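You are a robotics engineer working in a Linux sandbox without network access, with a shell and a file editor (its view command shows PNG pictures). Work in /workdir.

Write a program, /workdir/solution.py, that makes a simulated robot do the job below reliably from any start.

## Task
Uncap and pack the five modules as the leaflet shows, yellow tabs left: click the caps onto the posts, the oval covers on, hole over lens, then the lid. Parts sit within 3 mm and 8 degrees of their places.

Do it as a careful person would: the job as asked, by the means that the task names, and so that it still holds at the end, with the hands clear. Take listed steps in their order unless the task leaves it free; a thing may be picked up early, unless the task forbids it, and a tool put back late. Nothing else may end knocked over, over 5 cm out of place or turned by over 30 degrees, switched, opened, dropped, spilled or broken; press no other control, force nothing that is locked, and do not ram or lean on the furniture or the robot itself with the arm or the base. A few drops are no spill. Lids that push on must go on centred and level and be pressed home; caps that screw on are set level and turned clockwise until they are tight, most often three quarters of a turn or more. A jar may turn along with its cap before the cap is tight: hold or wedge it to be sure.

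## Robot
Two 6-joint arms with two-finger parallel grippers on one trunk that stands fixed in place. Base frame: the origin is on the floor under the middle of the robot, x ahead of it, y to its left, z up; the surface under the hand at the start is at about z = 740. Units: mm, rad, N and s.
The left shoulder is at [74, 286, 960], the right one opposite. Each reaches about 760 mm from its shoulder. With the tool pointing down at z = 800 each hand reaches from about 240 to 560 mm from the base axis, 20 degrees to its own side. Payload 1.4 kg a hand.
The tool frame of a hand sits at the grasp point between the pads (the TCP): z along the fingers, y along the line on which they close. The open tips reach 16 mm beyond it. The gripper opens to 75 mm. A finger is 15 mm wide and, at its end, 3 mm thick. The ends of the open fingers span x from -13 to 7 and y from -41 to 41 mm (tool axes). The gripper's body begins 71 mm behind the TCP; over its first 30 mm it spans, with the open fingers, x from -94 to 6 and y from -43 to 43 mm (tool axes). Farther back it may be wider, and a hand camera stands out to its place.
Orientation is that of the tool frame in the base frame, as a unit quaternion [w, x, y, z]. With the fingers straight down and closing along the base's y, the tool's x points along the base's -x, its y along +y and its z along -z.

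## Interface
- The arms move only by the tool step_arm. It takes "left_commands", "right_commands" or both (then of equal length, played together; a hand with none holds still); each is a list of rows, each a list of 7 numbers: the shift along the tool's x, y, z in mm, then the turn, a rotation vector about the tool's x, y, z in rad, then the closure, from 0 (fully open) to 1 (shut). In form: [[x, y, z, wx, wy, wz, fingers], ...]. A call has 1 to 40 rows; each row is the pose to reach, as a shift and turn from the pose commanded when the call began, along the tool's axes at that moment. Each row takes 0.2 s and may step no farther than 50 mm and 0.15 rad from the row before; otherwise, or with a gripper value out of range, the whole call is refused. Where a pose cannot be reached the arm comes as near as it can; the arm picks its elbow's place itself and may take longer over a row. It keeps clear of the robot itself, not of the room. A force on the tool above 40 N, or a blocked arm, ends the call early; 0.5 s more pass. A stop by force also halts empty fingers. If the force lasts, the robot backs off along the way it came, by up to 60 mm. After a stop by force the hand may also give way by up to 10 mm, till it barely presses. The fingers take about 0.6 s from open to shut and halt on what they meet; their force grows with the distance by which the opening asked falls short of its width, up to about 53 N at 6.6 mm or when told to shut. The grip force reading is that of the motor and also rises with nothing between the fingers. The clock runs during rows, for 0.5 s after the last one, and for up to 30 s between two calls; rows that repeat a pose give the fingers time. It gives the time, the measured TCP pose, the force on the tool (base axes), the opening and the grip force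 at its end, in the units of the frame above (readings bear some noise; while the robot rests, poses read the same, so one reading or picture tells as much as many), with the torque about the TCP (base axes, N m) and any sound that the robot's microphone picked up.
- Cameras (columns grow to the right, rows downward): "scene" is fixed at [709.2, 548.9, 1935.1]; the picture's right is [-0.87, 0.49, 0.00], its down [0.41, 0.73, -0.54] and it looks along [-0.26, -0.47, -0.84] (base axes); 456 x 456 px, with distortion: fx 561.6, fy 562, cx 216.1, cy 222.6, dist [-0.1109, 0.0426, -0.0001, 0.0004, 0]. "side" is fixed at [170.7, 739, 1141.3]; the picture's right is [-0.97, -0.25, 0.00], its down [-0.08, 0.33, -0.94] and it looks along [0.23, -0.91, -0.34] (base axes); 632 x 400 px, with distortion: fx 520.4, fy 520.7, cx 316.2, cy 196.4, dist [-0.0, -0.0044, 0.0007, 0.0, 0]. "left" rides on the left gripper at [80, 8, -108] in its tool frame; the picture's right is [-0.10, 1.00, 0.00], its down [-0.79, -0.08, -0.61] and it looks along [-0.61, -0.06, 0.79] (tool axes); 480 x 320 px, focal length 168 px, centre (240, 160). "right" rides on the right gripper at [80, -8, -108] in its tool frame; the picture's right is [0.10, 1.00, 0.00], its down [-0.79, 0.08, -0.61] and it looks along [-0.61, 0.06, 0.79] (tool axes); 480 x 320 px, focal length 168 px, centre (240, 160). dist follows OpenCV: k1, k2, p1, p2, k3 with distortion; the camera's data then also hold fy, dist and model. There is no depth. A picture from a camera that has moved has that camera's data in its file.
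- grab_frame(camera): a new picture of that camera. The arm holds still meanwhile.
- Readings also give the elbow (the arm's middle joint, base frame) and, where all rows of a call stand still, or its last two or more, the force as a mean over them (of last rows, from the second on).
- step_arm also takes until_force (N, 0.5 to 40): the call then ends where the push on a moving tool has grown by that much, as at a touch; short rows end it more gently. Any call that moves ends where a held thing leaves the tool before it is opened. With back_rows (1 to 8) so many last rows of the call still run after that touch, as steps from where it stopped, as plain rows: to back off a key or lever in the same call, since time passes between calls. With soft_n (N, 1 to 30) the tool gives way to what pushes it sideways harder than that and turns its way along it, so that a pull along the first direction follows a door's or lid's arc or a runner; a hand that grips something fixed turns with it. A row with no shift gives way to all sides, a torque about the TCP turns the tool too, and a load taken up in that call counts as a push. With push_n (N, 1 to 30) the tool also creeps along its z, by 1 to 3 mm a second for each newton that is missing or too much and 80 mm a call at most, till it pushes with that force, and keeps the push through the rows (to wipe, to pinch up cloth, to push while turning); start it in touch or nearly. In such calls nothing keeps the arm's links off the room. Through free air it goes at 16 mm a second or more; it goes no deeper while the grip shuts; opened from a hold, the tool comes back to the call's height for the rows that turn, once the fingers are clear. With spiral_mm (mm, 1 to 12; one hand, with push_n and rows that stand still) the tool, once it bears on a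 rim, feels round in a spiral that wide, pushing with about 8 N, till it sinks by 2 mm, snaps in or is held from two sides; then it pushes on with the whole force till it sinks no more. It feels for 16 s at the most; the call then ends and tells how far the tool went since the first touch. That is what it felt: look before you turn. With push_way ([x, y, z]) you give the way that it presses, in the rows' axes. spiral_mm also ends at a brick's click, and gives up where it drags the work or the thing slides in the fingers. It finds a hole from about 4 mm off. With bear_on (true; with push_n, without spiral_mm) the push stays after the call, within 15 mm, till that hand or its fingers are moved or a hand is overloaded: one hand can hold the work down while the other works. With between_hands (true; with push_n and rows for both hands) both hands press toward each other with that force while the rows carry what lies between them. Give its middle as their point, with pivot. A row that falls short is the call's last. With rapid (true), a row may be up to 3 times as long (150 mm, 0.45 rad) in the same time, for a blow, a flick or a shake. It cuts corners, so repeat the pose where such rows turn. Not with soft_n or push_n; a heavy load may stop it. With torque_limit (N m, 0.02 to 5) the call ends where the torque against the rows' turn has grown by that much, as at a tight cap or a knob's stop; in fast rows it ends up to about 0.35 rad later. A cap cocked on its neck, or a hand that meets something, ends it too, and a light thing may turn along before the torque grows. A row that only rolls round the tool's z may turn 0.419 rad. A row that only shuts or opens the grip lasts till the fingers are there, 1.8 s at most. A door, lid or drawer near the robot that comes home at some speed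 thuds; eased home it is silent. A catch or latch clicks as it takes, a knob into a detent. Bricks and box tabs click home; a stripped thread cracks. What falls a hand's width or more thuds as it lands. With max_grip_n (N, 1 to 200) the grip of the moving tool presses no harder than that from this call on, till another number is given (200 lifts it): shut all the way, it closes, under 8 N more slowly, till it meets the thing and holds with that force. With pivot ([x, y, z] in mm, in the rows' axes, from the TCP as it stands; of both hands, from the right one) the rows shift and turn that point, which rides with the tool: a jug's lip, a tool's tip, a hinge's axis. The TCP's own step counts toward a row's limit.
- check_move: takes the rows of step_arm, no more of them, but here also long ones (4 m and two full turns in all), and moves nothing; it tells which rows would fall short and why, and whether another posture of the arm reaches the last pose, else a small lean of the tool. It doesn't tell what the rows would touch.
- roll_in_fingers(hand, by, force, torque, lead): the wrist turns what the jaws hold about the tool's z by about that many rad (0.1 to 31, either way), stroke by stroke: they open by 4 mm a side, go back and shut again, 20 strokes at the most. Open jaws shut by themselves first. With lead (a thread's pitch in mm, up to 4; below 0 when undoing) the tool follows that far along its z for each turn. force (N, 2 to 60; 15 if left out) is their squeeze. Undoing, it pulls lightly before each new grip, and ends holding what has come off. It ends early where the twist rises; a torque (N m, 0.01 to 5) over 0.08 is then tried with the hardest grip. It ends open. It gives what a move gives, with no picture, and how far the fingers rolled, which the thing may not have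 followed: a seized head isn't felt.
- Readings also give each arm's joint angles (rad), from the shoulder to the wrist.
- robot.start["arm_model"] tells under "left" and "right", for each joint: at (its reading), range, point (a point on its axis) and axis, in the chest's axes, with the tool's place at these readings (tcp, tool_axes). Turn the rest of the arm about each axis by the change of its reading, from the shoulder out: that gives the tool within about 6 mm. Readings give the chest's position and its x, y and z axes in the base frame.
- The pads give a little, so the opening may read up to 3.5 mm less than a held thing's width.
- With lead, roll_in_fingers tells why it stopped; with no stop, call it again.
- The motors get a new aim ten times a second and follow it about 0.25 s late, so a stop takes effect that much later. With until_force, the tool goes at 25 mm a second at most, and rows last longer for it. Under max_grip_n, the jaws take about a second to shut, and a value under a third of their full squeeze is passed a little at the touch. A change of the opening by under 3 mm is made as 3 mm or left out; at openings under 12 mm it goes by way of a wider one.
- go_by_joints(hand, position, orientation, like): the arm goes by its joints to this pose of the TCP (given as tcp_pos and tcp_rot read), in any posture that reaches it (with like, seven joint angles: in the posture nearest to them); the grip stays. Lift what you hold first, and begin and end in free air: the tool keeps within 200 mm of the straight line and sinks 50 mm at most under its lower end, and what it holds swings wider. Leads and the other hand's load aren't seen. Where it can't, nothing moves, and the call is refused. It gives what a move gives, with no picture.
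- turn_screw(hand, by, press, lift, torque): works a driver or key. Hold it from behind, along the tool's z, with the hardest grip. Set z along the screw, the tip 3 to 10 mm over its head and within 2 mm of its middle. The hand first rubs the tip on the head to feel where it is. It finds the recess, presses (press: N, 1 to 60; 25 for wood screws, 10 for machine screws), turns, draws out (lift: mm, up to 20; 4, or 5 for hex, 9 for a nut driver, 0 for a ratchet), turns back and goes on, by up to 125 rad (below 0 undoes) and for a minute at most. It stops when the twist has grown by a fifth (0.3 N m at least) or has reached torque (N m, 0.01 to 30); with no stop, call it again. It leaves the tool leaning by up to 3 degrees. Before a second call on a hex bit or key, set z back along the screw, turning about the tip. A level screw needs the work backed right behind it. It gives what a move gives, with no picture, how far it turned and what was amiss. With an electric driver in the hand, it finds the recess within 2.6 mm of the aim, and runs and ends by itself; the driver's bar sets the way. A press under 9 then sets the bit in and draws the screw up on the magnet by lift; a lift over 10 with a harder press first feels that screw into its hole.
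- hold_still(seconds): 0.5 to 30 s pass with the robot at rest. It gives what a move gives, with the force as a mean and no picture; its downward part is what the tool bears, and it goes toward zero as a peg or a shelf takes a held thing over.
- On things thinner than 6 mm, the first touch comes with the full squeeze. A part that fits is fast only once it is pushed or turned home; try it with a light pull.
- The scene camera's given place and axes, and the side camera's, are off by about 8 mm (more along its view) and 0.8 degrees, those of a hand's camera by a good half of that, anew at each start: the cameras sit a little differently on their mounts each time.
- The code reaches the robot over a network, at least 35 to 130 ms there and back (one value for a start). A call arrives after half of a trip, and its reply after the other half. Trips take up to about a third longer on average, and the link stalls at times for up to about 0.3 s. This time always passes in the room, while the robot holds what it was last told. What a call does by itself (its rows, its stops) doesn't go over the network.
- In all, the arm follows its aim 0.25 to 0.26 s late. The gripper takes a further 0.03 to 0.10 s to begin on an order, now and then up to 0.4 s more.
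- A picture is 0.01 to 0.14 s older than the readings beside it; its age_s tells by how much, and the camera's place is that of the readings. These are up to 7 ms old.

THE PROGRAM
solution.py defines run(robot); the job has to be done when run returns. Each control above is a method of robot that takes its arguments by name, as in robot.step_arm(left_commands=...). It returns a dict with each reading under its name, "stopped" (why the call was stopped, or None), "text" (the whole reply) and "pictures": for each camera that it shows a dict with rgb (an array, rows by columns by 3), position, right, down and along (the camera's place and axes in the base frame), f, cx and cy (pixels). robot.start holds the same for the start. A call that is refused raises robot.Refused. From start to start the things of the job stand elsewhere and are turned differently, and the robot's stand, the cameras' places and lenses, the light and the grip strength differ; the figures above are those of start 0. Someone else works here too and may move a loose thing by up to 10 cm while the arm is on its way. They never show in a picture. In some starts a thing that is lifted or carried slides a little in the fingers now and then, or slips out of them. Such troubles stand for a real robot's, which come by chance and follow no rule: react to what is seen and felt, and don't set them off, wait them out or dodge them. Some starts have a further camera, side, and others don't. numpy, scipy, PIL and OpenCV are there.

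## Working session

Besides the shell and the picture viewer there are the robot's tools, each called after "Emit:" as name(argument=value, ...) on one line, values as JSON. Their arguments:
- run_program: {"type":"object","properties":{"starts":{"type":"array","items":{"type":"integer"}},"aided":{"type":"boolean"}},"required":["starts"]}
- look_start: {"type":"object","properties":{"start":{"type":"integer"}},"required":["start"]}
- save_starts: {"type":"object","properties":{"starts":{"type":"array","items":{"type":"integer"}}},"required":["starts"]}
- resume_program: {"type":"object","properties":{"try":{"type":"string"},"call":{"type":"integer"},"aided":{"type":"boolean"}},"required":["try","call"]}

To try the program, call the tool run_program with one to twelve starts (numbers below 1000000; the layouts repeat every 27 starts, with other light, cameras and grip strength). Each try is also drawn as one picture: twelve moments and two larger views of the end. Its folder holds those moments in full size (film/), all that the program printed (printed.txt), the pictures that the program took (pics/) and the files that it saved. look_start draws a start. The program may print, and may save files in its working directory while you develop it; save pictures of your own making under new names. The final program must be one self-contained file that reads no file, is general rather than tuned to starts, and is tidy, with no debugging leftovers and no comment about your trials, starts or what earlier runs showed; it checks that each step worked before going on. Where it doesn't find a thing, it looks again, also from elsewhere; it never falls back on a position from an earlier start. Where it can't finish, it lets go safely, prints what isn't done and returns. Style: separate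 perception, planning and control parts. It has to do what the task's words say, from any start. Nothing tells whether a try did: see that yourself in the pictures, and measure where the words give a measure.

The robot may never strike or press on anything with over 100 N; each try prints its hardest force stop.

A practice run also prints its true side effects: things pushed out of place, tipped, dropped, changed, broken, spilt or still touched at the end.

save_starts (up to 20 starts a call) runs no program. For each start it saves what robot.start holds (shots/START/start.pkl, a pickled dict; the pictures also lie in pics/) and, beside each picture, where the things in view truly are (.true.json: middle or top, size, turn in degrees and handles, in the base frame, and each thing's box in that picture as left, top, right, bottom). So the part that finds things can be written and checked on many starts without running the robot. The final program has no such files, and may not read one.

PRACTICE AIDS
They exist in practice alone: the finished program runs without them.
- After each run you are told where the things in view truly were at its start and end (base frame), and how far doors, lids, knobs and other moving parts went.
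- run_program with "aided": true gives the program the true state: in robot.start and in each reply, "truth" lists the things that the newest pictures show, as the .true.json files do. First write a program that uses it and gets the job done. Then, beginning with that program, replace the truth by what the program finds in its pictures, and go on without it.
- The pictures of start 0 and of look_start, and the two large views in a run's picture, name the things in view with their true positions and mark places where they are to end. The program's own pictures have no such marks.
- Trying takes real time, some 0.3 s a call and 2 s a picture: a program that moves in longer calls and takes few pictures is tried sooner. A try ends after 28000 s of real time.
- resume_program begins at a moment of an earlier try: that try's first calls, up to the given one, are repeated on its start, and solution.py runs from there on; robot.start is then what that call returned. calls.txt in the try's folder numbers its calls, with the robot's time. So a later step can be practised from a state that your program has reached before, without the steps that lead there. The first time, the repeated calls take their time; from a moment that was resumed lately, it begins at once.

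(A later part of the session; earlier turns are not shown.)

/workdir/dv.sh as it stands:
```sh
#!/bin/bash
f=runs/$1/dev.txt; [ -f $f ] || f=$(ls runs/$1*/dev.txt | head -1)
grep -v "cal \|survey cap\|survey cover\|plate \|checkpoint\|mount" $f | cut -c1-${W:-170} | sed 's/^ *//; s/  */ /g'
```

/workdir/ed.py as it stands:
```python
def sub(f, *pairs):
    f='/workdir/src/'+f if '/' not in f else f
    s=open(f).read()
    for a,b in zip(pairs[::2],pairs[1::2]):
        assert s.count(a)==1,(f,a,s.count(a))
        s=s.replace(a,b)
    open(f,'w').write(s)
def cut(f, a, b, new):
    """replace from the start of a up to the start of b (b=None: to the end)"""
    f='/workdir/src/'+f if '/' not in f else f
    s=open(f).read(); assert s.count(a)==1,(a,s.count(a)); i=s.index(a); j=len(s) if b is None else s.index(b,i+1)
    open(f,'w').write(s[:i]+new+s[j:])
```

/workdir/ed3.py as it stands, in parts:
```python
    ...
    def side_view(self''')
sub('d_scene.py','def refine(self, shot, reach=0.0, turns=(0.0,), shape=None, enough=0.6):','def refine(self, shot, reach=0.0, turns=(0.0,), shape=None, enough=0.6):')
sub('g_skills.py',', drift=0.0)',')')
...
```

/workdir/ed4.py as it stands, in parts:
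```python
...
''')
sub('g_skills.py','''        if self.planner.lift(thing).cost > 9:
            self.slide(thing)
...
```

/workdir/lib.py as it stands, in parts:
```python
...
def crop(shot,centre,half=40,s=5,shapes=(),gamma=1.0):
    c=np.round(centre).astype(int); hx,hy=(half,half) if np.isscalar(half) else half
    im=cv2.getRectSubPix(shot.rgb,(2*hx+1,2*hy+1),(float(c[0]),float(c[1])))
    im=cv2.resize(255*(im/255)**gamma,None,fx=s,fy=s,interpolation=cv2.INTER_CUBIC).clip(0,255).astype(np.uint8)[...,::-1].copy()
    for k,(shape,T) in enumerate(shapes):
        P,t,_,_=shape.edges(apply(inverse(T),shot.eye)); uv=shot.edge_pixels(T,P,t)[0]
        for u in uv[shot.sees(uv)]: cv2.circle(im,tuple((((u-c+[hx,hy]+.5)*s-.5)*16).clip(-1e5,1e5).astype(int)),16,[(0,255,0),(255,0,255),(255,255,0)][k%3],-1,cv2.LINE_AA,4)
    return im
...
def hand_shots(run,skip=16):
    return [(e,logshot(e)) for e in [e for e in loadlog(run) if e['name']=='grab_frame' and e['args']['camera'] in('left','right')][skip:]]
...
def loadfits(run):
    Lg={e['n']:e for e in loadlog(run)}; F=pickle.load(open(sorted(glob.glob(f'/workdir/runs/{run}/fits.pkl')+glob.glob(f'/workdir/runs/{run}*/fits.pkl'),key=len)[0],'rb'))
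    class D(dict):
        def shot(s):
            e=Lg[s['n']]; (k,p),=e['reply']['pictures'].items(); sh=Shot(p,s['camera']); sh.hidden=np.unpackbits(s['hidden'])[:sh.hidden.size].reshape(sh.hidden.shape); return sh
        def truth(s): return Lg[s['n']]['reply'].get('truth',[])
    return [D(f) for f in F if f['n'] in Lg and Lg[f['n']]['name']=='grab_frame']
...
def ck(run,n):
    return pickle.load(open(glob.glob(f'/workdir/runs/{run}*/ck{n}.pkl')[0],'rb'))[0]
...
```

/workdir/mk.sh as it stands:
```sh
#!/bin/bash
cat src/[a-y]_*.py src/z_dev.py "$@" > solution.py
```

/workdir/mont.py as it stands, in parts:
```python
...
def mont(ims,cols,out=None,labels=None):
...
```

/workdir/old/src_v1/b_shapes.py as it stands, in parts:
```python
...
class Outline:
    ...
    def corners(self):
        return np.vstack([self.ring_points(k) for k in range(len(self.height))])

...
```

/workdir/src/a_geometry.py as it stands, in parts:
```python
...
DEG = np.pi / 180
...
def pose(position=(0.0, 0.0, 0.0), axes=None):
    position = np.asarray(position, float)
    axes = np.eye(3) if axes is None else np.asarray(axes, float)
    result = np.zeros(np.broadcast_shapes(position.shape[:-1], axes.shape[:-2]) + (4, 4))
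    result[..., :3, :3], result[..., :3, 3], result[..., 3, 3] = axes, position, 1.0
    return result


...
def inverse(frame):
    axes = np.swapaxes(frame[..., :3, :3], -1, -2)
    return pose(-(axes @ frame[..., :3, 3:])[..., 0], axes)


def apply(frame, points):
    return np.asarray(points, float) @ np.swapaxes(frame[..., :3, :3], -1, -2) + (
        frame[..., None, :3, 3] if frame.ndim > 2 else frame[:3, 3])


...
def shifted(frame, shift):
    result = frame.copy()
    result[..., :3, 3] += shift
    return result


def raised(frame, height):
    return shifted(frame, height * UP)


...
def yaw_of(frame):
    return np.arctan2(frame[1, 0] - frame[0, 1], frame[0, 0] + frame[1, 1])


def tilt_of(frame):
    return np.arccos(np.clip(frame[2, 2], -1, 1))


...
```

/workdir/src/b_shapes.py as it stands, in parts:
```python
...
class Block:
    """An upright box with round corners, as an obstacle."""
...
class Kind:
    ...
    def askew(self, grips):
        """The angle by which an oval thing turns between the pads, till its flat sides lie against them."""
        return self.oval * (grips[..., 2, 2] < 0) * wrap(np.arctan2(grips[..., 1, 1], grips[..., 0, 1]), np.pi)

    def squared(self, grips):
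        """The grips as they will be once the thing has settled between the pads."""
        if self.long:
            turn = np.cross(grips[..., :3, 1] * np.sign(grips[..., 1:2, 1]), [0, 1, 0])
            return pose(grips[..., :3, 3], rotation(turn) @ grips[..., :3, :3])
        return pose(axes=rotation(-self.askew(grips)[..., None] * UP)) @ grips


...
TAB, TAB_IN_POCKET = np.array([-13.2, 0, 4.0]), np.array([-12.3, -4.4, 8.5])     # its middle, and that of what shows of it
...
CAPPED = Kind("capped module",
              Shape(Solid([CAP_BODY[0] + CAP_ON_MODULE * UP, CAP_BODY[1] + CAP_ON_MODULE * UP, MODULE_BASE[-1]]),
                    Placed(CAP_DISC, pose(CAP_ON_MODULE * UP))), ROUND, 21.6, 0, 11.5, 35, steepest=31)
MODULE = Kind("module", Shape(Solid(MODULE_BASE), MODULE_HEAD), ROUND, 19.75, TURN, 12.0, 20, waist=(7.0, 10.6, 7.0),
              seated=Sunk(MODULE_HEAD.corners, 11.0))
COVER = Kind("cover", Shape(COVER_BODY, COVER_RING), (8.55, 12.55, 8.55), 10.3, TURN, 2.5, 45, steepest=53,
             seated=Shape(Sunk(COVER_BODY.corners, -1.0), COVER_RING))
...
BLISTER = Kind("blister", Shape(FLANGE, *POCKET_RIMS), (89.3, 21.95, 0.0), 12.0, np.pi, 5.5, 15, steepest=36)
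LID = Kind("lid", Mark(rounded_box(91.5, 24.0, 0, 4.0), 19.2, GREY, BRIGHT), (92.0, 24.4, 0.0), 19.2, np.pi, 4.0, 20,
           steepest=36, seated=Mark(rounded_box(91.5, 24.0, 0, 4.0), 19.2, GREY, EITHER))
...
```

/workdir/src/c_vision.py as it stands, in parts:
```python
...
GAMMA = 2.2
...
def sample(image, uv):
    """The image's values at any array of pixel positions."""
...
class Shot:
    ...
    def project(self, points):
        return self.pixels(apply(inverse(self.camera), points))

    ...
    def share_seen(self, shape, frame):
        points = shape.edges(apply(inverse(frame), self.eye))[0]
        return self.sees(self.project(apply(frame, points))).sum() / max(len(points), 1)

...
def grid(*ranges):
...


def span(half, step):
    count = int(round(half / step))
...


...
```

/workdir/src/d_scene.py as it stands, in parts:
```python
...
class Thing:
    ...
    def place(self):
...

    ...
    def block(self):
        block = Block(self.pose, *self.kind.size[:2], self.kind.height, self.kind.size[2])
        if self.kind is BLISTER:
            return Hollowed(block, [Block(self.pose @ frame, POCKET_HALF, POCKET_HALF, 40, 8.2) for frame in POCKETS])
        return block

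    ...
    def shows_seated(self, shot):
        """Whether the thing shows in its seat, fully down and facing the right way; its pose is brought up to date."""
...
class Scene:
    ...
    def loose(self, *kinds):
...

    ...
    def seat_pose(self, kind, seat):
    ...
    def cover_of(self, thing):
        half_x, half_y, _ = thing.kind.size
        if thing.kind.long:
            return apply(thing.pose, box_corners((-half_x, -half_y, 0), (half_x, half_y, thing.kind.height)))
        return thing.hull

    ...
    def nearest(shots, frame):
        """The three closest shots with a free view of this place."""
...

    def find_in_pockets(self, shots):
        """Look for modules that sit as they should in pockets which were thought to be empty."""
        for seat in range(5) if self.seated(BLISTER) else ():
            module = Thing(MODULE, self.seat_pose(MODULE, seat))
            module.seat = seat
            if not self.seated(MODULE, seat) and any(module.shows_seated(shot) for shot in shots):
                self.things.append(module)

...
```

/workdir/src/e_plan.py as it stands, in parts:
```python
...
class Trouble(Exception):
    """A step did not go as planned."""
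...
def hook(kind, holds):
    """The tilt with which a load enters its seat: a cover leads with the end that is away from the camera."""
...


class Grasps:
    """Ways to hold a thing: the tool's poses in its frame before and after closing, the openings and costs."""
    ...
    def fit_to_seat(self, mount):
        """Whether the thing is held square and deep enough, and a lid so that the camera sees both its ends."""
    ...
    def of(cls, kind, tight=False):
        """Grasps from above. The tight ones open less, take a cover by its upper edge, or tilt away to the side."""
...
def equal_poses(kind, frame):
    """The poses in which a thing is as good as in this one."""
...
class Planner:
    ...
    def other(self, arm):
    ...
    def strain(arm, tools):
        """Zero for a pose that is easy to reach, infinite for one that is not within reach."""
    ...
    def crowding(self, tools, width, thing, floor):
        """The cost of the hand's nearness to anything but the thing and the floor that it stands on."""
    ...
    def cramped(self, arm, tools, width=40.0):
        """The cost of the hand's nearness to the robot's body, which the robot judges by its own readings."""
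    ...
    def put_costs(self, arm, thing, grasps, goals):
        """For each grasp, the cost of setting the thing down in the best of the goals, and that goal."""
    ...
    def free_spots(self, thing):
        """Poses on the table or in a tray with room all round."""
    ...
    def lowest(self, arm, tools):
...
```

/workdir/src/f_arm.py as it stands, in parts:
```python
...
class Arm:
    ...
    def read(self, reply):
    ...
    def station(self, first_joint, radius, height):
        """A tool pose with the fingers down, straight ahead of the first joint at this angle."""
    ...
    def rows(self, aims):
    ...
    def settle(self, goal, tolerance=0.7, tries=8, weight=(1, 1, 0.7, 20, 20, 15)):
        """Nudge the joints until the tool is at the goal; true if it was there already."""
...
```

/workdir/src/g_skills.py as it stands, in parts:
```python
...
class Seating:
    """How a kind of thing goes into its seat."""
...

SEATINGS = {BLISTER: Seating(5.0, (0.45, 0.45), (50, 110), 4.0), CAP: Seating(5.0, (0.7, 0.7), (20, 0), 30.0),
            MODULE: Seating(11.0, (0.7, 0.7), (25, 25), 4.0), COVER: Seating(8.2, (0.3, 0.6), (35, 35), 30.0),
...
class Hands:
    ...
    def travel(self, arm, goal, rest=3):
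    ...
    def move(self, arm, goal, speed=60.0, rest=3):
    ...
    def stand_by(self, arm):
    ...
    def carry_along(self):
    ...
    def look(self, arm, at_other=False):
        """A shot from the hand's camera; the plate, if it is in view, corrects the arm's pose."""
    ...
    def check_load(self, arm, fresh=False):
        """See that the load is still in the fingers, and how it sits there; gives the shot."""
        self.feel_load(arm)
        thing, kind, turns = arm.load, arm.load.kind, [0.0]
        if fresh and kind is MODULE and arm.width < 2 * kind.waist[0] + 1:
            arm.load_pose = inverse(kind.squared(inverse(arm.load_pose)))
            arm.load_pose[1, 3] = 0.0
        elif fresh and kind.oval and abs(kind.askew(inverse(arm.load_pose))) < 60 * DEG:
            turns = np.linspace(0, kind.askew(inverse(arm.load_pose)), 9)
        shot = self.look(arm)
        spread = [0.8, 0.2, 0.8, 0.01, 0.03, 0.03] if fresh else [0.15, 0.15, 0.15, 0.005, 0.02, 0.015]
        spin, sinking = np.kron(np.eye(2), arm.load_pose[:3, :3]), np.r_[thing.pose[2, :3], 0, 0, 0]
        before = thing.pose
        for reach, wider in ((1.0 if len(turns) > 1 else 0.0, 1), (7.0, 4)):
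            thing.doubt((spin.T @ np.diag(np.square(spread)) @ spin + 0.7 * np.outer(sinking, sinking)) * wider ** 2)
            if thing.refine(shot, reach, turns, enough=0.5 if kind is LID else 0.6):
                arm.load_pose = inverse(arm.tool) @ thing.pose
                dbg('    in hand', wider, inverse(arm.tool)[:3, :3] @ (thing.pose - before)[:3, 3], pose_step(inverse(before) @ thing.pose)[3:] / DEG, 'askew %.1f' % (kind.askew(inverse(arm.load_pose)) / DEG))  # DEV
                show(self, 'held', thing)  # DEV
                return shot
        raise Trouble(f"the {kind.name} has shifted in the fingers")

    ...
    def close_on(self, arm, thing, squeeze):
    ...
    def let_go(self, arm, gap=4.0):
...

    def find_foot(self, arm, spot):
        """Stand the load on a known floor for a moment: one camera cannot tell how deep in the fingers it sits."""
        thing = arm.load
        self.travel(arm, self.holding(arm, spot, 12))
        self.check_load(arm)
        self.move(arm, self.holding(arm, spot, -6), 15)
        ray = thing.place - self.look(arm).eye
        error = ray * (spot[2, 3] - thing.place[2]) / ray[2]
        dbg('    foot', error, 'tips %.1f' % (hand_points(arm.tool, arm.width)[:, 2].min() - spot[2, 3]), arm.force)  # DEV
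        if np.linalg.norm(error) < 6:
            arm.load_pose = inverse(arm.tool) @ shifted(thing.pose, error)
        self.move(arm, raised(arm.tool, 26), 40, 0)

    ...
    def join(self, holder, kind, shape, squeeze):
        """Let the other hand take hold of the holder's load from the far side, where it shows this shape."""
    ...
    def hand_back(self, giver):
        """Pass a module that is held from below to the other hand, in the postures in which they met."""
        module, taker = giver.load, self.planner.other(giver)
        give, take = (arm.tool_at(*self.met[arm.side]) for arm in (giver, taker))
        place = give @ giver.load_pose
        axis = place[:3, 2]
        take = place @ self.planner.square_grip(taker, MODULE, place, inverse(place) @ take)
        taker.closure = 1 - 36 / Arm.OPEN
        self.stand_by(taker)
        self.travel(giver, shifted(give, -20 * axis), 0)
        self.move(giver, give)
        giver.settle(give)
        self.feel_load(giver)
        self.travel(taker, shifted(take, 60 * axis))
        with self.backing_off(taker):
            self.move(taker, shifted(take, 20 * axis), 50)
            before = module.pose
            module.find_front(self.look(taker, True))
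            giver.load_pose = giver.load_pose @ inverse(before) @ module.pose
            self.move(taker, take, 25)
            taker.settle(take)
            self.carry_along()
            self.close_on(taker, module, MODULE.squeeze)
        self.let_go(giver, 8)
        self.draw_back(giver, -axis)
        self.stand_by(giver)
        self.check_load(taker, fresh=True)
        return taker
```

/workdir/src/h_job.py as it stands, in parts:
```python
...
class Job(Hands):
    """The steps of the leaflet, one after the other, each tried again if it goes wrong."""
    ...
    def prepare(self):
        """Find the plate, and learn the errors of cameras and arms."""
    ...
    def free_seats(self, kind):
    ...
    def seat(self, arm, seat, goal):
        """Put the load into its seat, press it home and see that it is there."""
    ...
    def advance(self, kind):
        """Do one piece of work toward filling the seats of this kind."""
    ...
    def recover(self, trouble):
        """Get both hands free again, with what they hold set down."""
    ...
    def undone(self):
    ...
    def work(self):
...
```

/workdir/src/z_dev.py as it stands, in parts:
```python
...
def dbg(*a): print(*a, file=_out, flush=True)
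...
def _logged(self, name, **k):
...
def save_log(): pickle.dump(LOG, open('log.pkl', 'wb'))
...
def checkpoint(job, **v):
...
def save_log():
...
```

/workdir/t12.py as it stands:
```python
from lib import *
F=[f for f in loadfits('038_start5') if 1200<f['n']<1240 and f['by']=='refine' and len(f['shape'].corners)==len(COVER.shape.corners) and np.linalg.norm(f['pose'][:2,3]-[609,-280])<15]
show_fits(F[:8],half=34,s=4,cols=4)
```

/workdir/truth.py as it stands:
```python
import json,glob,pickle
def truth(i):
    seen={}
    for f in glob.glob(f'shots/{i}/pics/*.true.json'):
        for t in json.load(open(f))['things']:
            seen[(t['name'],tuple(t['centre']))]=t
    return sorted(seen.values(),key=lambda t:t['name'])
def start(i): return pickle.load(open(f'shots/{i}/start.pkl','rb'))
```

```bash
cd /workdir && sed -n 205,309p src/b_shapes.py
```

```text
    def __init__(self, frame, half_x, half_y, height, radius=0.0):
        self.centre = frame @ pose([0, 0, height / 2])
        self.half, self.radius = np.array([half_x, half_y, height / 2]), radius

    def distance(self, points):
        beyond = np.abs((points - self.centre[:3, 3]) @ self.centre[:3, :3]) - self.half
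        flat = beyond[..., :2] + self.radius
        sideways = np.linalg.norm(np.maximum(flat, 0), axis=-1) + np.minimum(flat.max(-1), 0) - self.radius
        upward = beyond[..., 2]
        return np.hypot(np.maximum(sideways, 0), np.maximum(upward, 0)) + np.minimum(np.maximum(sideways, upward), 0)


class Hollowed(Block):
    """A block with others cut out of it."""

    def __init__(self, block, hollows):
        self.block, self.hollows = block, hollows

    def distance(self, points):
        return np.max([self.block.distance(points)] + [-hollow.distance(points) for hollow in self.hollows], axis=0)


class Kind:
    """A sort of thing: how it looks, how big it is, and where and how hard it is gripped."""

    def __init__(self, name, shape, size, height, period, low, squeeze, waist=None, steepest=46, seated=None):
        self.name, self.shape, self.height = name, shape, height
        self.seated = seated or shape   # how it looks in its seat
        self.size = size                # half length, half width and corner radius of its footprint
        self.waist = waist or size      # the same where the pads take it
        self.period = period            # the turn after which it looks the same, 0 if it is round
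        self.low = low                  # the height of the finger tips' lowest corner
        self.squeeze = squeeze
        self.steepest = steepest * DEG  # how far the fingers may lean
        self.long = size[0] > 50
        self.oval = self.waist[0] < self.waist[1]

    def width(self, grips):
        """Its width between the pads, for poses of the tool in its frame."""
        above, below = (2 * (np.abs(grips[..., :2, 1]) @ [half_x - radius, half_y - radius] + radius)
                        for half_x, half_y, radius in (self.waist, self.size))
        return np.where(grips[..., 2, 2] < 0, above, below)

    def askew(self, grips):
        """The angle by which an oval thing turns between the pads, till its flat sides lie against them."""
        return self.oval * (grips[..., 2, 2] < 0) * wrap(np.arctan2(grips[..., 1, 1], grips[..., 0, 1]), np.pi)

    def squared(self, grips):
        """The grips as they will be once the thing has settled between the pads."""
        if self.long:
            turn = np.cross(grips[..., :3, 1] * np.sign(grips[..., 1:2, 1]), [0, 1, 0])
            return pose(grips[..., :3, 3], rotation(turn) @ grips[..., :3, :3])
        return pose(axes=rotation(-self.askew(grips)[..., None] * UP)) @ grips


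TABLE_Z = 740.0
TURN = 2 * np.pi
HALF_TURN = flat_pose(0, 0, 0, np.pi)
COVER_FLIP = pose([0, 0, 10.3], rotation([0, np.pi, 0]))

PLATE_TOP, POST_PITCH, POCKET_PITCH, POCKET_HALF = 10.0, 45.0, 33.6, 14.8
NEST = flat_pose(-75.0, 0, PLATE_TOP, np.pi / 2)
POSTS = [pose([0, POST_PITCH * k, PLATE_TOP]) for k in range(-2, 3)]
POST_HEIGHT, CAP_ON_POST, CAP_ON_MODULE = 17.9, 11.7, 11.0
POCKET_FLOOR, COVER_ON_MODULE, LID_ON_BLISTER = 1.0, 12.0, 5.5
BRACKET_CORNERS = np.array([(-22.5, 71), (-17.62, 71), (-17.62, 85.02), (17.62, 85.02),
                            (17.62, 71), (22.5, 71), (22.5, 89.9), (-22.5, 89.9)])
BRACKETS = Shape(*[Rim(polygon(side * BRACKET_CORNERS + NEST[:2, 3], 5.0), PLATE_TOP, PLATE_TOP + 5, GREY, DARK)
                   for side in (-1, 1)])
PLATE_RIM = Rim(rounded_box(67.64, 118.62, 0, 12.0, (-41.25, 0)), 0, PLATE_TOP, GREY, BRIGHT, far_side=True)
POST = Solid(stack(circle(12.62, 1.6), [(4.1, 17.85), (1.88, 15.6), (0, 9.1), (0, 0)]), 30, BLUE)
BARE_PLATE = Shape(PLATE_RIM, BRACKETS, *[Placed(POST, frame) for frame in POSTS])

CAP_BODY = stack(circle(12.29, 1.6), [(2.54, 10.6), (0.23, 6.4), (0, 5.0), (0, 0)])
CAP_DISC = Mark(circle(6.79, 2.0), 10.6, GREY, BRIGHT)
MODULE_BASE = stack(circle(12.5, 1.6), [(1.1, 10.5), (0, 7.8), (0, 0)])
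MODULE_HEAD = Solid(stack(rounded_box(6.66, 10.3, 6.66, 1.6), [(0, 19.75), (0, 9)]))
CONTACTS = Mark(rounded_box(5.65, 3.08, 0, 1.4), 0, GOLD, BRIGHT, facing=-1)
TAB, TAB_IN_POCKET = np.array([-13.2, 0, 4.0]), np.array([-12.3, -4.4, 8.5])     # its middle, and that of what shows of it
COVER_BODY = Solid(stack(rounded_box(8.55, 12.55, 8.55, 1.6), [(1.0, 10.3), (0, 8.8), (0, 0)]))
COVER_RING = Mark(circle(4.41, 1.4, (0, -1.45)), 10.3, GREY, BRIGHT)
FLANGE = Mark(rounded_box(89.3, 21.95, 0, 6.0), 12, GREY, BRIGHT)
POCKETS = [flat_pose(POCKET_PITCH * k, 0, POCKET_FLOOR, np.pi) for k in range(-2, 3)]
POCKET_RIMS = [Mark(rounded_box(POCKET_HALF, POCKET_HALF, 8.2, 4.0, frame[:2, 3]), 12, GREY, DARK) for frame in POCKETS]

ROUND = (12.4, 12.4, 12.4)
CAP = Kind("cap", Shape(Solid(CAP_BODY), CAP_DISC), ROUND, 10.6, 0, 1.0, 35, steepest=31)
CAPPED = Kind("capped module",
              Shape(Solid([CAP_BODY[0] + CAP_ON_MODULE * UP, CAP_BODY[1] + CAP_ON_MODULE * UP, MODULE_BASE[-1]]),
                    Placed(CAP_DISC, pose(CAP_ON_MODULE * UP))), ROUND, 21.6, 0, 11.5, 35, steepest=31)
MODULE = Kind("module", Shape(Solid(MODULE_BASE), MODULE_HEAD), ROUND, 19.75, TURN, 12.0, 20, waist=(7.0, 10.6, 7.0),
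              seated=Sunk(MODULE_HEAD.corners, 11.0))
COVER = Kind("cover", Shape(COVER_BODY, COVER_RING), (8.55, 12.55, 8.55), 10.3, TURN, 2.5, 45, steepest=53,
             seated=Shape(Sunk(COVER_BODY.corners, -1.0), COVER_RING))
OVERTURNED_COVER = Kind("overturned cover", Placed(COVER.shape, COVER_FLIP), COVER.size, 10.3, np.pi, 4.0, 30)
BLISTER = Kind("blister", Shape(FLANGE, *POCKET_RIMS), (89.3, 21.95, 0.0), 12.0, np.pi, 5.5, 15, steepest=36)
LID = Kind("lid", Mark(rounded_box(91.5, 24.0, 0, 4.0), 19.2, GREY, BRIGHT), (92.0, 24.4, 0.0), 19.2, np.pi, 4.0, 20,
           steepest=36, seated=Mark(rounded_box(91.5, 24.0, 0, 4.0), 19.2, GREY, EITHER))
LID_OVER_TRAY = Solid(stack(rounded_box(92.0, 24.5, 2.0, 1.5), [(1.9, 19.2), (0.6, 18.6), (0, 17.2), (0, 0)]), 160, RED)

TRAY_SIZES, TRAY_RIM, TRAY_FLOOR, TRAY_HEIGHT = [(119.5, 109.5), (119.5, 69.5)], 10.5, 8.0, 13.0
LEAFLET_HALF, LEAFLET_SLANT = 211.5, 303.0
LEAFLET_FACE = pose(axes=rotation([0, -60 * DEG, 0])) @ pose([LEAFLET_SLANT / 2, 0, 0])
LEAFLET = Placed(Mark(rounded_box(LEAFLET_SLANT / 2, LEAFLET_HALF, 0, 18.0), 0, GREY, BRIGHT), LEAFLET_FACE)
```

```bash
cd /workdir && cat > t.py <<'E'
from lib import *
import re
FF=[]
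for s in (3,4,6):
    txt=open(f'runs/041_start{s}/dev.txt').read().split('\n')
    ns=[int(txt[i+1].split()[1]) for i,l in enumerate(txt) if 'has shifted' in l]
    F=loadfits(f'041_start{s}')
    for n in ns[:9]:
        f=[f for f in F if f['n']==n and f['by']=='refine']
        if f: FF.append(f[0]); print(s,n,[(round(x['share'],2),x['matched']) for x in f], [ (t['centre'],t['tilt'],t['yaw']) for t in f[0].truth() if t['name'].startswith('sample') and np.linalg.norm(t['centre']-f[0]['start'][:3,3])<25], apply(f[0]['start'],[0,0,10]).round(0), round(tilt_of(f[0]['start'])/DEG), round(yaw_of(f[0]['start'])/DEG))
ims=[]
for f in FF:
    sh=f.shot(); ims.append(crop(sh,sh.project(apply(f['start'],f['shape'].corners.mean(0))),32,4,[(f['shape'],f['expected'])],.5))
mont(ims,6,'v/a.png',['%d %.2f %d'%(f['n'],f['share'],f['matched']) for f in FF])
E
python t.py
```

```text
3 393 [(0.75, 6), (0.88, 7)] [([338.0, 10.0, 869.0], 77, -171.0)] [338.  10. 869.] 77 -164
4 230 [(0.0, 0), (0.0, 0)] [([344.0, 10.0, 871.0], 77, 0.0)] [346.  12. 876.] 77 5
4 528 [(1.0, 7), (1.0, 6)] [([339.0, 9.0, 869.0], 77, -177.0)] [340.  12. 870.] 78 20
4 706 [(0.0, 0), (0.0, 0)] [([377.0, 11.0, 868.0], 77, 179.0)] [379.  12. 869.] 77 179
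4 765 [(0.35, 11), (0.24, 8)] [([394.0, -53.0, 774.0], 0, -90.0)] [395. -54. 774.] 0 -90
4 797 [(0.54, 14), (0.57, 16)] [([392.0, -55.0, 767.0], 1, -84.0)] [392. -55. 768.] 1 -90
4 905 [(0.5, 14), (0.5, 14)] [([395.0, -51.0, 776.0], 2, -93.0)] [395. -54. 776.] 2 -90
4 994 [(0.45, 14), (0.48, 15)] [([392.0, -52.0, 768.0], 1, -88.0)] [393. -54. 769.] 1 -91
4 1024 [(0.43, 13), (0.45, 13)] [([394.0, -53.0, 767.0], 1, -90.0)] [393. -55. 768.] 1 -91
4 1053 [(0.52, 16), (0.47, 14)] [([396.0, -52.0, 779.0], 1, -91.0)] [396. -53. 779.] 0 -91
6 564 [(0.0, 0), (0.0, 0)] [([338.0, 8.0, 868.0], 76, 5.0)] [338.   9. 869.] 77 176
6 636 [(0.0, 0), (0.0, 0)] [([341.0, 8.0, 869.0], 76, -175.0)] [341.   9. 870.] 77 174
6 912 [(0.42, 11), (0.44, 12)] [([343.0, -138.0, 766.0], 2, -90.0)] [ 343. -138.  766.] 2 -90
6 964 [(0.54, 14), (0.56, 15)] [([342.0, -36.0, 785.0], 1, -93.0)] [343. -36. 787.] 0 -91
6 991 [(0.59, 16), (0.59, 16)] [([343.0, -35.0, 769.0], 1, -92.0)] [344. -35. 769.] 1 -90
6 1019 [(0.58, 18), (0.56, 18)] [([343.0, -102.0, 768.0], 1, -90.0)] [ 344. -102.  769.] 1 -90
6 1052 [(0.43, 12), (0.39, 11)] [([342.0, -138.0, 768.0], 0, -104.0)] [ 343. -138.  769.] 1 -90
```

View /workdir/v/a.png

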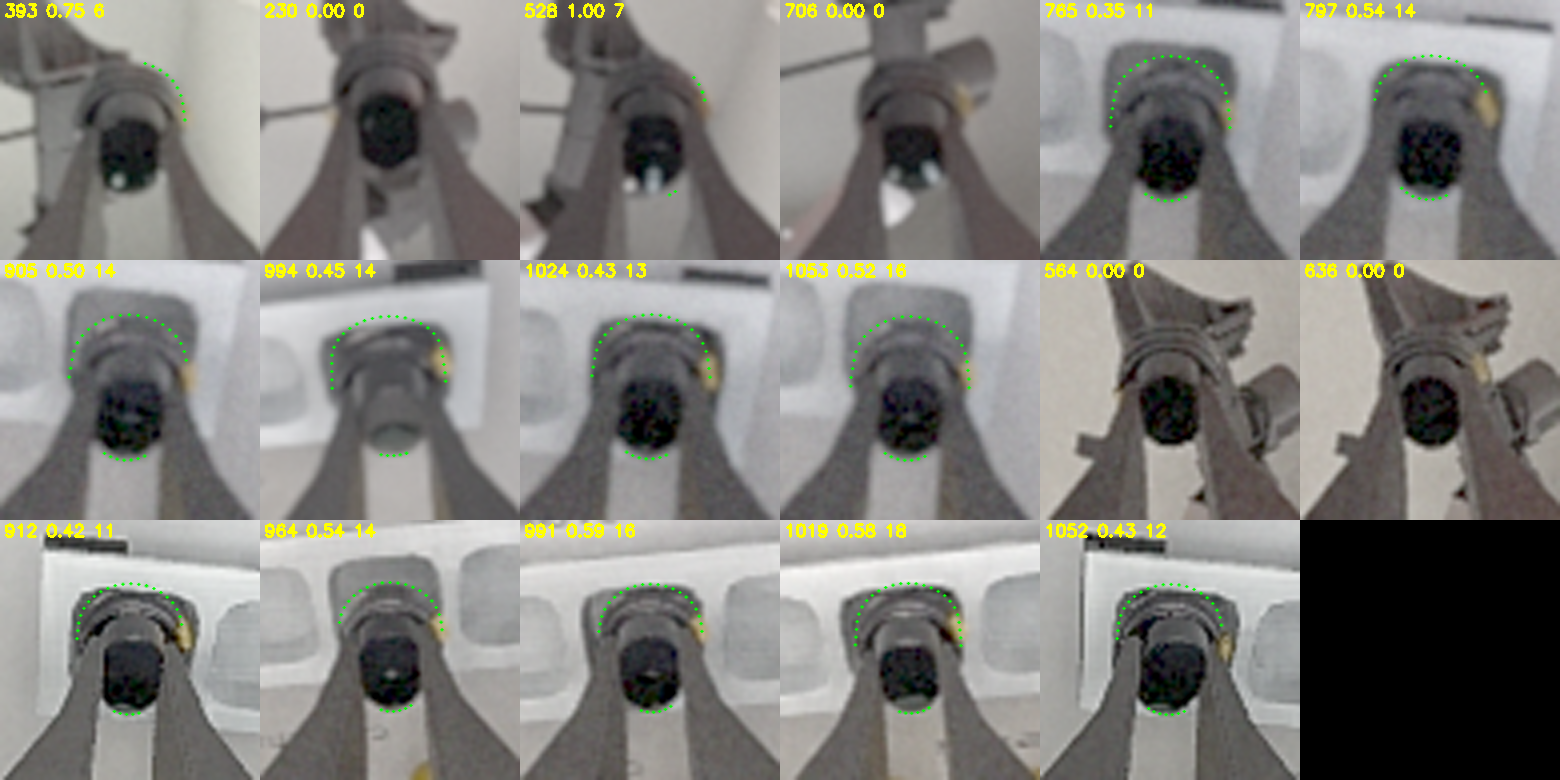

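```bash
cd /workdir && sed -n 752,900p runs/041_start4/dev.txt | grep -v "plate \|in hand\|checkpoint\|survey" | cut -c1-150 | sed 's/  */ /g' | head -60; grep -n "def track_tab" -A32 src/c_vision.py
```

```text
TROUBLE the module is not where it was
 1086 inspect True 751.0 module [ 396.7 -184.6 751. ] yaw -91 err [ 82.7 -44.6 6. ] yaw 70.3 front 0.00
 plan cover right cost 12.0 final False lean 0 askew 0 open 29.1 [ 315. -180. 740.]
 1088 recognise cover [ 520. -388.3 748.9] yaw 150 err [-4. -3.3 1.1] yaw -0.3 front 0.63
 1090 sight cover [ 520.1 -388.8 749.4] yaw 150 err [-3.9 -3.8 1.5] yaw -0.4 front 0.91
 1092 sight cover [ 520. -388.8 749.3] yaw 149 err [-4. -3.8 1.5] yaw -0.9 front 1.25
 settled [-0.29 -0.2 0.66]
 closed 16.7 expected 17.3
 1097 held cover [ 516.8 -388.5 766.8] yaw 150 err [-4.1 -3.6 1. ] yaw -1.4 front 1.25
 deliver cover 0 cost 12.0 False
 1105 recognise cover [ 311.2 -180.1 743. ] yaw 60 err [-1.8 -1.1 3.1] yaw -0.9 front 1.79
 1107 inspect False 751.0 module [ 395.4 -154.2 751. ] yaw -91 err [ 81.4 -14.2 6. ] yaw 70.3 front 0.00
 1109 inspect False 751.0 module [ 395.4 -154.2 751. ] yaw -91 err [ 81.4 -14.2 6. ] yaw 70.3 front 0.00
 1111 inspect False 751.0 module [ 395.4 -154.2 751. ] yaw -91 err [ 81.4 -14.2 6. ] yaw 70.3 front 0.00
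TROUBLE the module is not in its seat
 1138 inspect False 751.0 module [389.1 -90.2 751. ] yaw -91 err [71.1 24.8 11. ] yaw 60.3 front 0.00
 1140 inspect False 751.0 module [389.1 -90.2 751. ] yaw -91 err [71.1 24.8 11. ] yaw 60.3 front 0.00
 1142 inspect False 751.0 module [389.1 -90.2 751. ] yaw -91 err [71.1 24.8 11. ] yaw 60.3 front 0.00
TROUBLE the module is not in its seat
 1168 inspect True 751.0 module [ 393.7 -150.3 751. ] yaw -91 err [ 79.7 -10.3 6. ] yaw 70.3 front 0.00
 plan cover right cost 12.3 final False lean 8 askew 15 open 31.2 [ 315. -240. 740.]
 1170 recognise cover [ 445.8 -404.5 750.6] yaw -110 err [-3.2 -0.4 2.8] yaw -2.1 front 0.49
 1172 sight cover [ 445.3 -405.7 749.4] yaw -109 err [-3.7 -1.7 1.6] yaw -0.8 front 0.71
 1174 sight cover [ 445.1 -405.7 749.3] yaw -109 err [-3.9 -1.7 1.5] yaw -0.7 front 0.86
 settled [-0.15 -0.06 0.29]
 closed 18.2 expected 19.3
 1180 held cover [ 442.3 -405.1 770.6] yaw -108 err [-3.7 -2.1 1.7] yaw -1.2 front 0.86
 deliver cover 1 cost 12.0 False
 1188 recognise cover [ 308.2 -241.4 744.1] yaw 1 err [-1.8 -1.4 4.2] yaw -0.9 front 1.37
 1191 inspect True 751.0 module [ 394.9 -186.1 751. ] yaw -91 err [ 80.9 -46.1 6. ] yaw 70.3 front 0.00
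 plan cover right cost 12.0 final False lean 0 askew 0 open 29.1 [ 315. -240. 740.]
 1193 recognise cover [ 307.9 -241. 742.8] yaw 4 err [-2.1 -1. 3. ] yaw 1.9 front 1.77
 1195 sight cover [ 308.4 -239.6 744.5] yaw 3 err [-1.6 0.4 4.7] yaw 1.0 front 2.07
 1197 sight cover [ 308.5 -239.6 744.5] yaw 3 err [-1.5 0.4 4.7] yaw 1.1 front 2.33
 settled [-0.64 -0.04 -0.74]
 closed 17.5 expected 17.2
 1203 held cover [ 304.9 -241.3 768.5] yaw 1 err [-2.1 -0.2 4.7] yaw 5.2 front 2.33
 deliver cover 0 cost 12.0 False
 1210 recognise cover [ 311.3 -240.3 743.4] yaw -4 err [-1.7 -0.3 3.6] yaw -0.0 front 2.73
 1212 inspect False 751.0 module [ 394.9 -186.1 751. ] yaw -91 err [ 80.9 -46.1 6. ] yaw 70.3 front 0.00
 1214 inspect False 751.0 module [ 394.9 -186.1 751. ] yaw -91 err [ 80.9 -46.1 6. ] yaw 70.3 front 0.00
 1216 inspect False 751.0 module [ 394.9 -186.1 751. ] yaw -91 err [ 80.9 -46.1 6. ] yaw 70.3 front 0.00
TROUBLE the module is not in its seat
 1243 inspect False 751.0 module [ 395.8 -185.5 751. ] yaw -91 err [ 81.8 -45.5 6. ] yaw 70.3 front 0.00
 1245 inspect False 751.0 module [ 395.8 -185.5 751. ] yaw -91 err [ 81.8 -45.5 6. ] yaw 70.3 front 0.00
 1247 inspect False 751.0 module [ 395.8 -185.5 751. ] yaw -91 err [ 81.8 -45.5 6. ] yaw 70.3 front 0.00
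TROUBLE the module is not in its seat
 1273 inspect False 751.0 module [ 392. -121.3 751. ] yaw -91 err [74. -6.3 11. ] yaw 60.3 front 0.00
 1275 inspect False 751.0 module [ 392. -121.3 751. ] yaw -91 err [74. -6.3 11. ] yaw 60.3 front 0.00
 1277 inspect False 751.0 module [ 392. -121.3 751. ] yaw -91 err [74. -6.3 11. ] yaw 60.3 front 0.00
TROUBLE the module is not in its seat
326:def track_tab(shot, frame):
327-    """The pose of a module that has slid in its pocket, from its yellow tab; None if that does not show."""
328-    point = apply(frame, TAB_IN_POCKET)
329-    uv = shot.project(point) + grid(span(8, 0.4), span(8, 0.4)) * shot.focal / np.linalg.norm(shot.eye - point)
330-    red, green, blue = (np.maximum(sample(shot.rgb, uv), 1).T / 255) ** GAMMA
331-    yellow = red + green - blue * np.median((red + green) / blue)
332-    weights = np.clip(yellow / yellow.max() - 0.25, 0, 0.35)
333-    if yellow.max() < 0.08 * np.percentile(red + green, 90) or not 25 < np.count_nonzero(weights) < 400:
334-        return None
335-    return shifted(frame, shot.on_plane(weights @ uv / weights.sum(), point[2]) - point)
336-
337-
338-def ring_evidence(shot, frame):
339-    """The same for a cover, whose white ring lies off its middle, away from the hole."""
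340-    outline = fit_shape(shot, COVER_BODY, frame, [2, 2, 1, 1e-3, 1e-3, 0.1], reaches=(2, 1.5))
341-    rings = contrast(shot, COVER_RING, np.array([outline.pose, outline.pose @ HALF_TURN]), blur=0.6, limit=1.0)
342-    return (rings[0] - rings[1]) * outline.share
343-
344-
345-FRONT_EVIDENCE = {MODULE: tab_evidence, COVER: ring_evidence}
```

```bash
cd /workdir && ls runs/041_start4/ck*.pkl | sed 's/.*ck//; s/.pkl//' | sort -n | tr '\n' ' '; cat > t.py <<'E'
from lib import *
j=ck('041_start4',1105)
for t in j.scene.things: print(t.kind.name,t.seat,t.place.round(0))
c=j.scene.loose(COVER)[-1]; P=j.planner; seat=j.scene.seat_pose(COVER,0)
g=Grasps.of(COVER); arm=j.right
fit=g.fit_to_seat(arm.mount); print(fit.sum(),len(fit))
tools=seat@g.holds[fit]
ent=raised(seat@(hook(COVER,g.holds[fit])@g.holds[fit]),10)
for nm,v in dict(s=P.strain(arm,tools),e=P.strain(arm,ent),r=P.strain(arm,raised(tools,45)),c=P.crowding(tools,g.widths[fit]+7,c,763.),k=P.cramped(arm,tools)).items(): print(nm,np.isfinite(v).sum(),np.sort(v)[:3])
print(np.sort(P.put_costs(arm,c,g,equal_poses(COVER,seat))[0])[:5])
E
python t.py
```

```text
35 58 91 97 105 107 162 171 188 210 230 307 332 343 354 426 448 455 463 528 563 579 629 637 706 736 745 765 795 797 822 829 850 868 875 905 916 941 944 968 992 994 1022 1024 1053 1060 1084 1105 1111 1136 1142 1166 1188 1210 1216 1241 1247 1271 1277 1301 1307 1331 1337 1361 1367 1391 1397 1422 1428 1452 1458 blister 0 [ 393. -122.  750.]
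lid None [ 258. -342.  741.]
cover None [ 311. -180.  743.]
cover None [ 346. -495.  746.]
cover None [ 444. -406.  752.]
cover None [ 496. -512.  749.]
cap 4 [470. -32. 762.]
module None [315.  -0. 741.]
cap 0 [ 468. -212.  762.]
cap 1 [ 468. -167.  762.]
module None [299. -83. 741.]
cap 3 [469. -77. 762.]
module None [356.  41. 741.]
cap 2 [ 469. -122.  762.]
module 0 [ 397. -185.  751.]
module 1 [ 395. -154.  751.]
module 3 [389. -90. 751.]
cover None [ 592. -387.  741.]
224 256
s 112 [0. 0. 0.]
e 112 [0. 0. 0.]
r 112 [0. 0. 0.]
c 0 [inf inf inf]
k 224 [0. 0. 0.]
[inf inf inf inf inf]
```

```bash
cd /workdir && ls runs | tail -12 | tr '\n' ' '; cat > t.py <<'E'
from lib import *
def feat(shot,frame):
    point = apply(frame, TAB_IN_POCKET)
    uv = shot.project(point) + grid(span(8, 0.4), span(8, 0.4)) * shot.focal / np.linalg.norm(shot.eye - point)
    red, green, blue = (np.maximum(sample(shot.rgb, uv), 1).T / 255) ** GAMMA
    yellow = red + green - blue * np.median((red + green) / blue)
    weights = np.clip(yellow / yellow.max() - 0.25, 0, 0.35)
    head = sample(shot.rgb, shot.project(apply(frame, grid([-3,0,3],[-5,0,5],[13,18])))).mean(1)
    return yellow.max()/np.percentile(red+green,90), np.count_nonzero(weights), np.median(head)/np.percentile(sample(shot.rgb,uv).mean(1),90)
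for run,ckn in (('038_start5',None),('041_start4',1105),('041_start6',1052)):
    if ckn is None: ckn=max(int(f.split('ck')[-1][:-4]) for f in glob.glob(f'runs/{run}/ck*.pkl'))
    j=ck(run,ckn); rows={True:[],False:[]}
    for e,sh in hand_shots(run,60):
        for s in range(5):
            fr=j.scene.seat_pose(MODULE,s); d=np.linalg.norm(sh.eye-fr[:3,3])
            if d>300 or sh.share_seen(CAPPED.shape,fr)<.9: continue
            T=[t for t in e['reply'].get('truth',[]) if np.linalg.norm(t['centre']-fr[:3,3]-[0,0,10])<22]
            there=[t for t in T if t['name'].startswith('sample') and abs(t['centre'][2]-761)<2]
            if len([t for t in T if not t['name'].startswith('blister')])>len(there): continue
            rows[bool(there)].append((d,*feat(sh,fr)))
    for k,v in rows.items():
        v=np.array(v)
        if len(v):
            for lo,hi in ((0,170),(170,300)):
                w=v[(v[:,0]>lo)&(v[:,0]<hi)]
                if len(w): print(run,k,lo,len(w),'yel',np.percentile(w[:,1],[2,10,50,90,98]),'n',np.percentile(w[:,2],[2,50,98]),'dark',np.percentile(w[:,3],[2,10,50,90,98]))
E
python t.py
```

```text
035_start24 036_start2 036_start24 037_start2 038_start0 038_start5 039_start5 040_start5 041_start3 041_start4 041_start5 041_start6 038_start5 True 0 350 yel [0.09 0.3  0.51 0.77 0.98] n [ 59.   90.  212.6] dark [0.1  0.21 0.27 0.29 0.38]
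038_start5 True 170 379 yel [0.05 0.15 0.45 0.8  1.12] n [ 44.12  85.   359.88] dark [0.13 0.16 0.24 0.33 0.55]
038_start5 False 0 30 yel [0.04 0.05 0.06 0.09 0.1 ] n [292.86 403.   682.24] dark [0.58 0.6  0.74 0.79 0.82]
038_start5 False 170 144 yel [0.04 0.04 0.06 0.11 0.24] n [152.04 389.5  565.56] dark [0.48 0.52 0.68 0.76 0.82]
041_start4 False 0 247 yel [0.03 0.04 0.05 0.08 0.1 ] n [193.92 315.   447.16] dark [0.52 0.56 0.68 0.81 0.85]
041_start4 False 170 522 yel [0.02 0.03 0.05 0.08 0.12] n [166.84 346.5  580.9 ] dark [0.5  0.53 0.59 0.76 0.85]
041_start6 False 0 110 yel [0.03 0.04 0.05 0.06 0.11] n [147.88 318.   436.92] dark [0.49 0.51 0.57 0.77 0.81]
041_start6 False 170 458 yel [0.03 0.04 0.05 0.08 0.11] n [133.56 300.5  461.86] dark [0.41 0.43 0.6  0.76 0.97]
```

```bash
cd /workdir && cat > ed5.py <<'E'
from ed import *
sub('c_vision.py',
"""    if yellow.max() < 0.08 * np.percentile(red + green, 90) or not 25 < np.count_nonzero(weights) < 400:
        return None
""",
"""    head = sample(shot.rgb, shot.project(apply(frame, grid([-3, 0, 3], [-5, 0, 5], [13, 18])))).mean(1)
    bright = np.percentile(red + green, 90)
    if yellow.max() < 0.13 * bright or not 25 < np.count_nonzero(weights) < 260 or 2 * (np.median(head) / 255) ** GAMMA > 0.2 * bright:
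        return None
""")
sub('d_scene.py',
"""        block = Block(self.pose, *self.kind.size[:2], self.kind.height, self.kind.size[2])
""",
"""        half_x, half_y, radius = self.kind.size if self.seat is None else self.kind.waist
        block = Block(self.pose, half_x, half_y, self.kind.height, radius)
""",
"any(module.shows_seated(shot) for shot in shots)", "sum(map(module.shows_seated, self.nearest(shots, module.pose))) > 1")
sub('g_skills.py',
"CAP: Seating(5.0,", "CAP: Seating(9.3,",
"""        thing, kind, turns = arm.load, arm.load.kind, [0.0]
        if fresh and kind is MODULE and arm.width < 2 * kind.waist[0] + 1:
            arm.load_pose = inverse(kind.squared(inverse(arm.load_pose)))
            arm.load_pose[1, 3] = 0.0
        elif fresh and kind.oval and abs(kind.askew(inverse(arm.load_pose))) < 60 * DEG:
            turns = np.linspace(0, kind.askew(inverse(arm.load_pose)), 9)
        shot = self.look(arm)
""",
"""        thing, kind, turns, shot = arm.load, arm.load.kind, [0.0], self.look(arm)
        if kind is MODULE and not fresh:    # its outline is lost in the shade of a pocket
            return shot
        if fresh and kind.oval and DEG < abs(kind.askew(inverse(arm.load_pose))) < 60 * DEG:
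            turns = np.linspace(0, kind.askew(inverse(arm.load_pose)), 9)
""",
"""        if thing.kind.long:
            arm.load_pose = inverse(thing.kind.squared(inverse(arm.load_pose)))
""",
"""        if thing.kind.long or thing.kind is MODULE and arm.width < 2 * MODULE.waist[0] + 1:
            arm.load_pose = inverse(thing.kind.squared(inverse(arm.load_pose)))
""",
"""            self.move(taker, take, 25)
            taker.settle(take)
            self.carry_along()
            self.close_on(taker, module, MODULE.squeeze)
""",
"""            self.close_on_head(taker, module, take, axis)
""",
"""        self.stand_by(giver)
        self.check_load(taker, fresh=True)
        return taker
""",
"""        self.stand_by(giver)
        return taker

    def close_on_head(self, arm, module, grip, axis):
        \"\"\"Take a module by its head; where the fingers meet its wider base, they try again farther out.\"\"\"
        for out in (1.0, 3.0, 5.0, 7.0):
            self.move(arm, shifted(grip, out * axis), 25)
            arm.settle(shifted(grip, out * axis), 1.0, 5)
            module.pose = shifted(module.pose, (arm.tool @ inverse(grip) @ module.pose - module.pose)[:3, 3])
            with contextlib.suppress(Trouble):
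                return self.close_on(arm, module, MODULE.squeeze)
        raise Trouble("the fingers do not close on the module's head")
""")
E
grep -n "^GAMMA" src/*.py; python ed5.py
```

```text
src/c_vision.py:7:GAMMA = 2.2
```

```bash
cd /workdir && cat > ed5.py <<'E'
from ed import *
sub('c_vision.py', "> 0.2 * bright", "> 0.16 * bright")
sub('g_skills.py',
"""            module.pose = shifted(module.pose, (arm.tool @ inverse(grip) @ module.pose - module.pose)[:3, 3])
""",
"""            self.carry_along()
            module.pose = shifted(module.pose, (out - 1) * axis)
""", "for out in (1.0, 3.0, 5.0, 7.0):", "for out in (1.0, 3.0, 5.0, 7.0, -2.0):")
E
python ed5.py
grep -n "def close_pack" -B2 -A16 src/h_job.py | head -5; W=200 ./dv.sh 037_start2 | tail -32
```

```text
122-            self.check_seat(arm, thing)
123-
124:    def close_pack(self, arm, goal):
125-        """Let the lid slip over the blister by its own weight, and press it home with the finger tips."""
126-        lid, seating = arm.load, SEATINGS[LID]
[[ -1. -0. 0. 370. ]
[ 0. -0.34 -0.94 -20. ]
[ 0. -0.94 0.34 880. ]
[ 0. 0. 0. 1. ]] 0.12736797493208074
2192 49
2301 51
2237 5
the left hand did not get through: None
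2136 2
2278 0
2236 42
2187 0
2181 108
the left hand did not get through: None
2283 293
the left hand did not get through: None
2241 0
```

```bash
cd /workdir && cat > ed5.py <<'E'
from ed import *
sub('g_skills.py',
"""    def find_foot(self, arm, spot):
""",
"""    def lay_down(self, arm):
        \"\"\"Get rid of the load, whichever way up it is held, close over a free spot.\"\"\"
        self.stand_by(self.planner.other(arm))
        tool, spots = arm.station(0.0, 330, 900), self.planner.free_spots(arm.load)[0][:, :3, 3]
        spot = spots[np.linalg.norm(spots - tool[:3, 3], axis=1).argmin()]
        tool = pose(spot, tool[:3, :3])
        tool = raised(tool, spot[2] - self.planner.lowest(arm, tool) - 6)
        self.travel(arm, tool)
        self.let_go(arm)
        self.move(arm, raised(arm.tool, 40))

    def find_foot(self, arm, spot):
""")
open('src/h_job.py','a').write('''
    def finish(self):
        """Leave nothing in the fingers, take the hands clear, and tell what is not done."""
        for arm in self.arms:
            with contextlib.suppress(Trouble):
                if arm.load:
                    self.lay_down(arm)
        for arm in self.arms:
            with contextlib.suppress(Trouble):
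                self.stand_by(arm)
        print("Not done: " + ", ".join(self.undone()) if self.undone() else "All five modules are packed.")


def run(robot):
    job = Job(robot)
    try:
        job.prepare()
        job.work()
    except Trouble as trouble:
        print(f"Giving up: {trouble}.")
    finally:
        job.finish()
''')
E
python ed5.py; cat > e20.py <<'E'
import traceback, os
def only(job, kind, n=3):
    for _ in range(12):
        if not job.free_seats(kind) or n == 0: return
        try: job.advance(kind); checkpoint(job)
        except Trouble as t: n -= 1; job.recover(t)
def guarded(f):
    try: f()
    except Exception: dbg(traceback.format_exc()); print('EXC', traceback.format_exc()[-200:])
    finally: save_log()
def run(robot):
    job = Job(robot); start = int(os.getcwd().split('start')[-1].split('_')[0])
    def body():
        job.prepare(); checkpoint(job)
        if 270 <= start < 540:
            only(job, BLISTER); only(job, LID)
        else:
            job.work()
        job.finish(); print('calls', _logged.n, 'cpu %.0f' % time.process_time())
    guarded(body)
E
./mk.sh e20.py; python -c "import solution"
```

```text
(no output)
```

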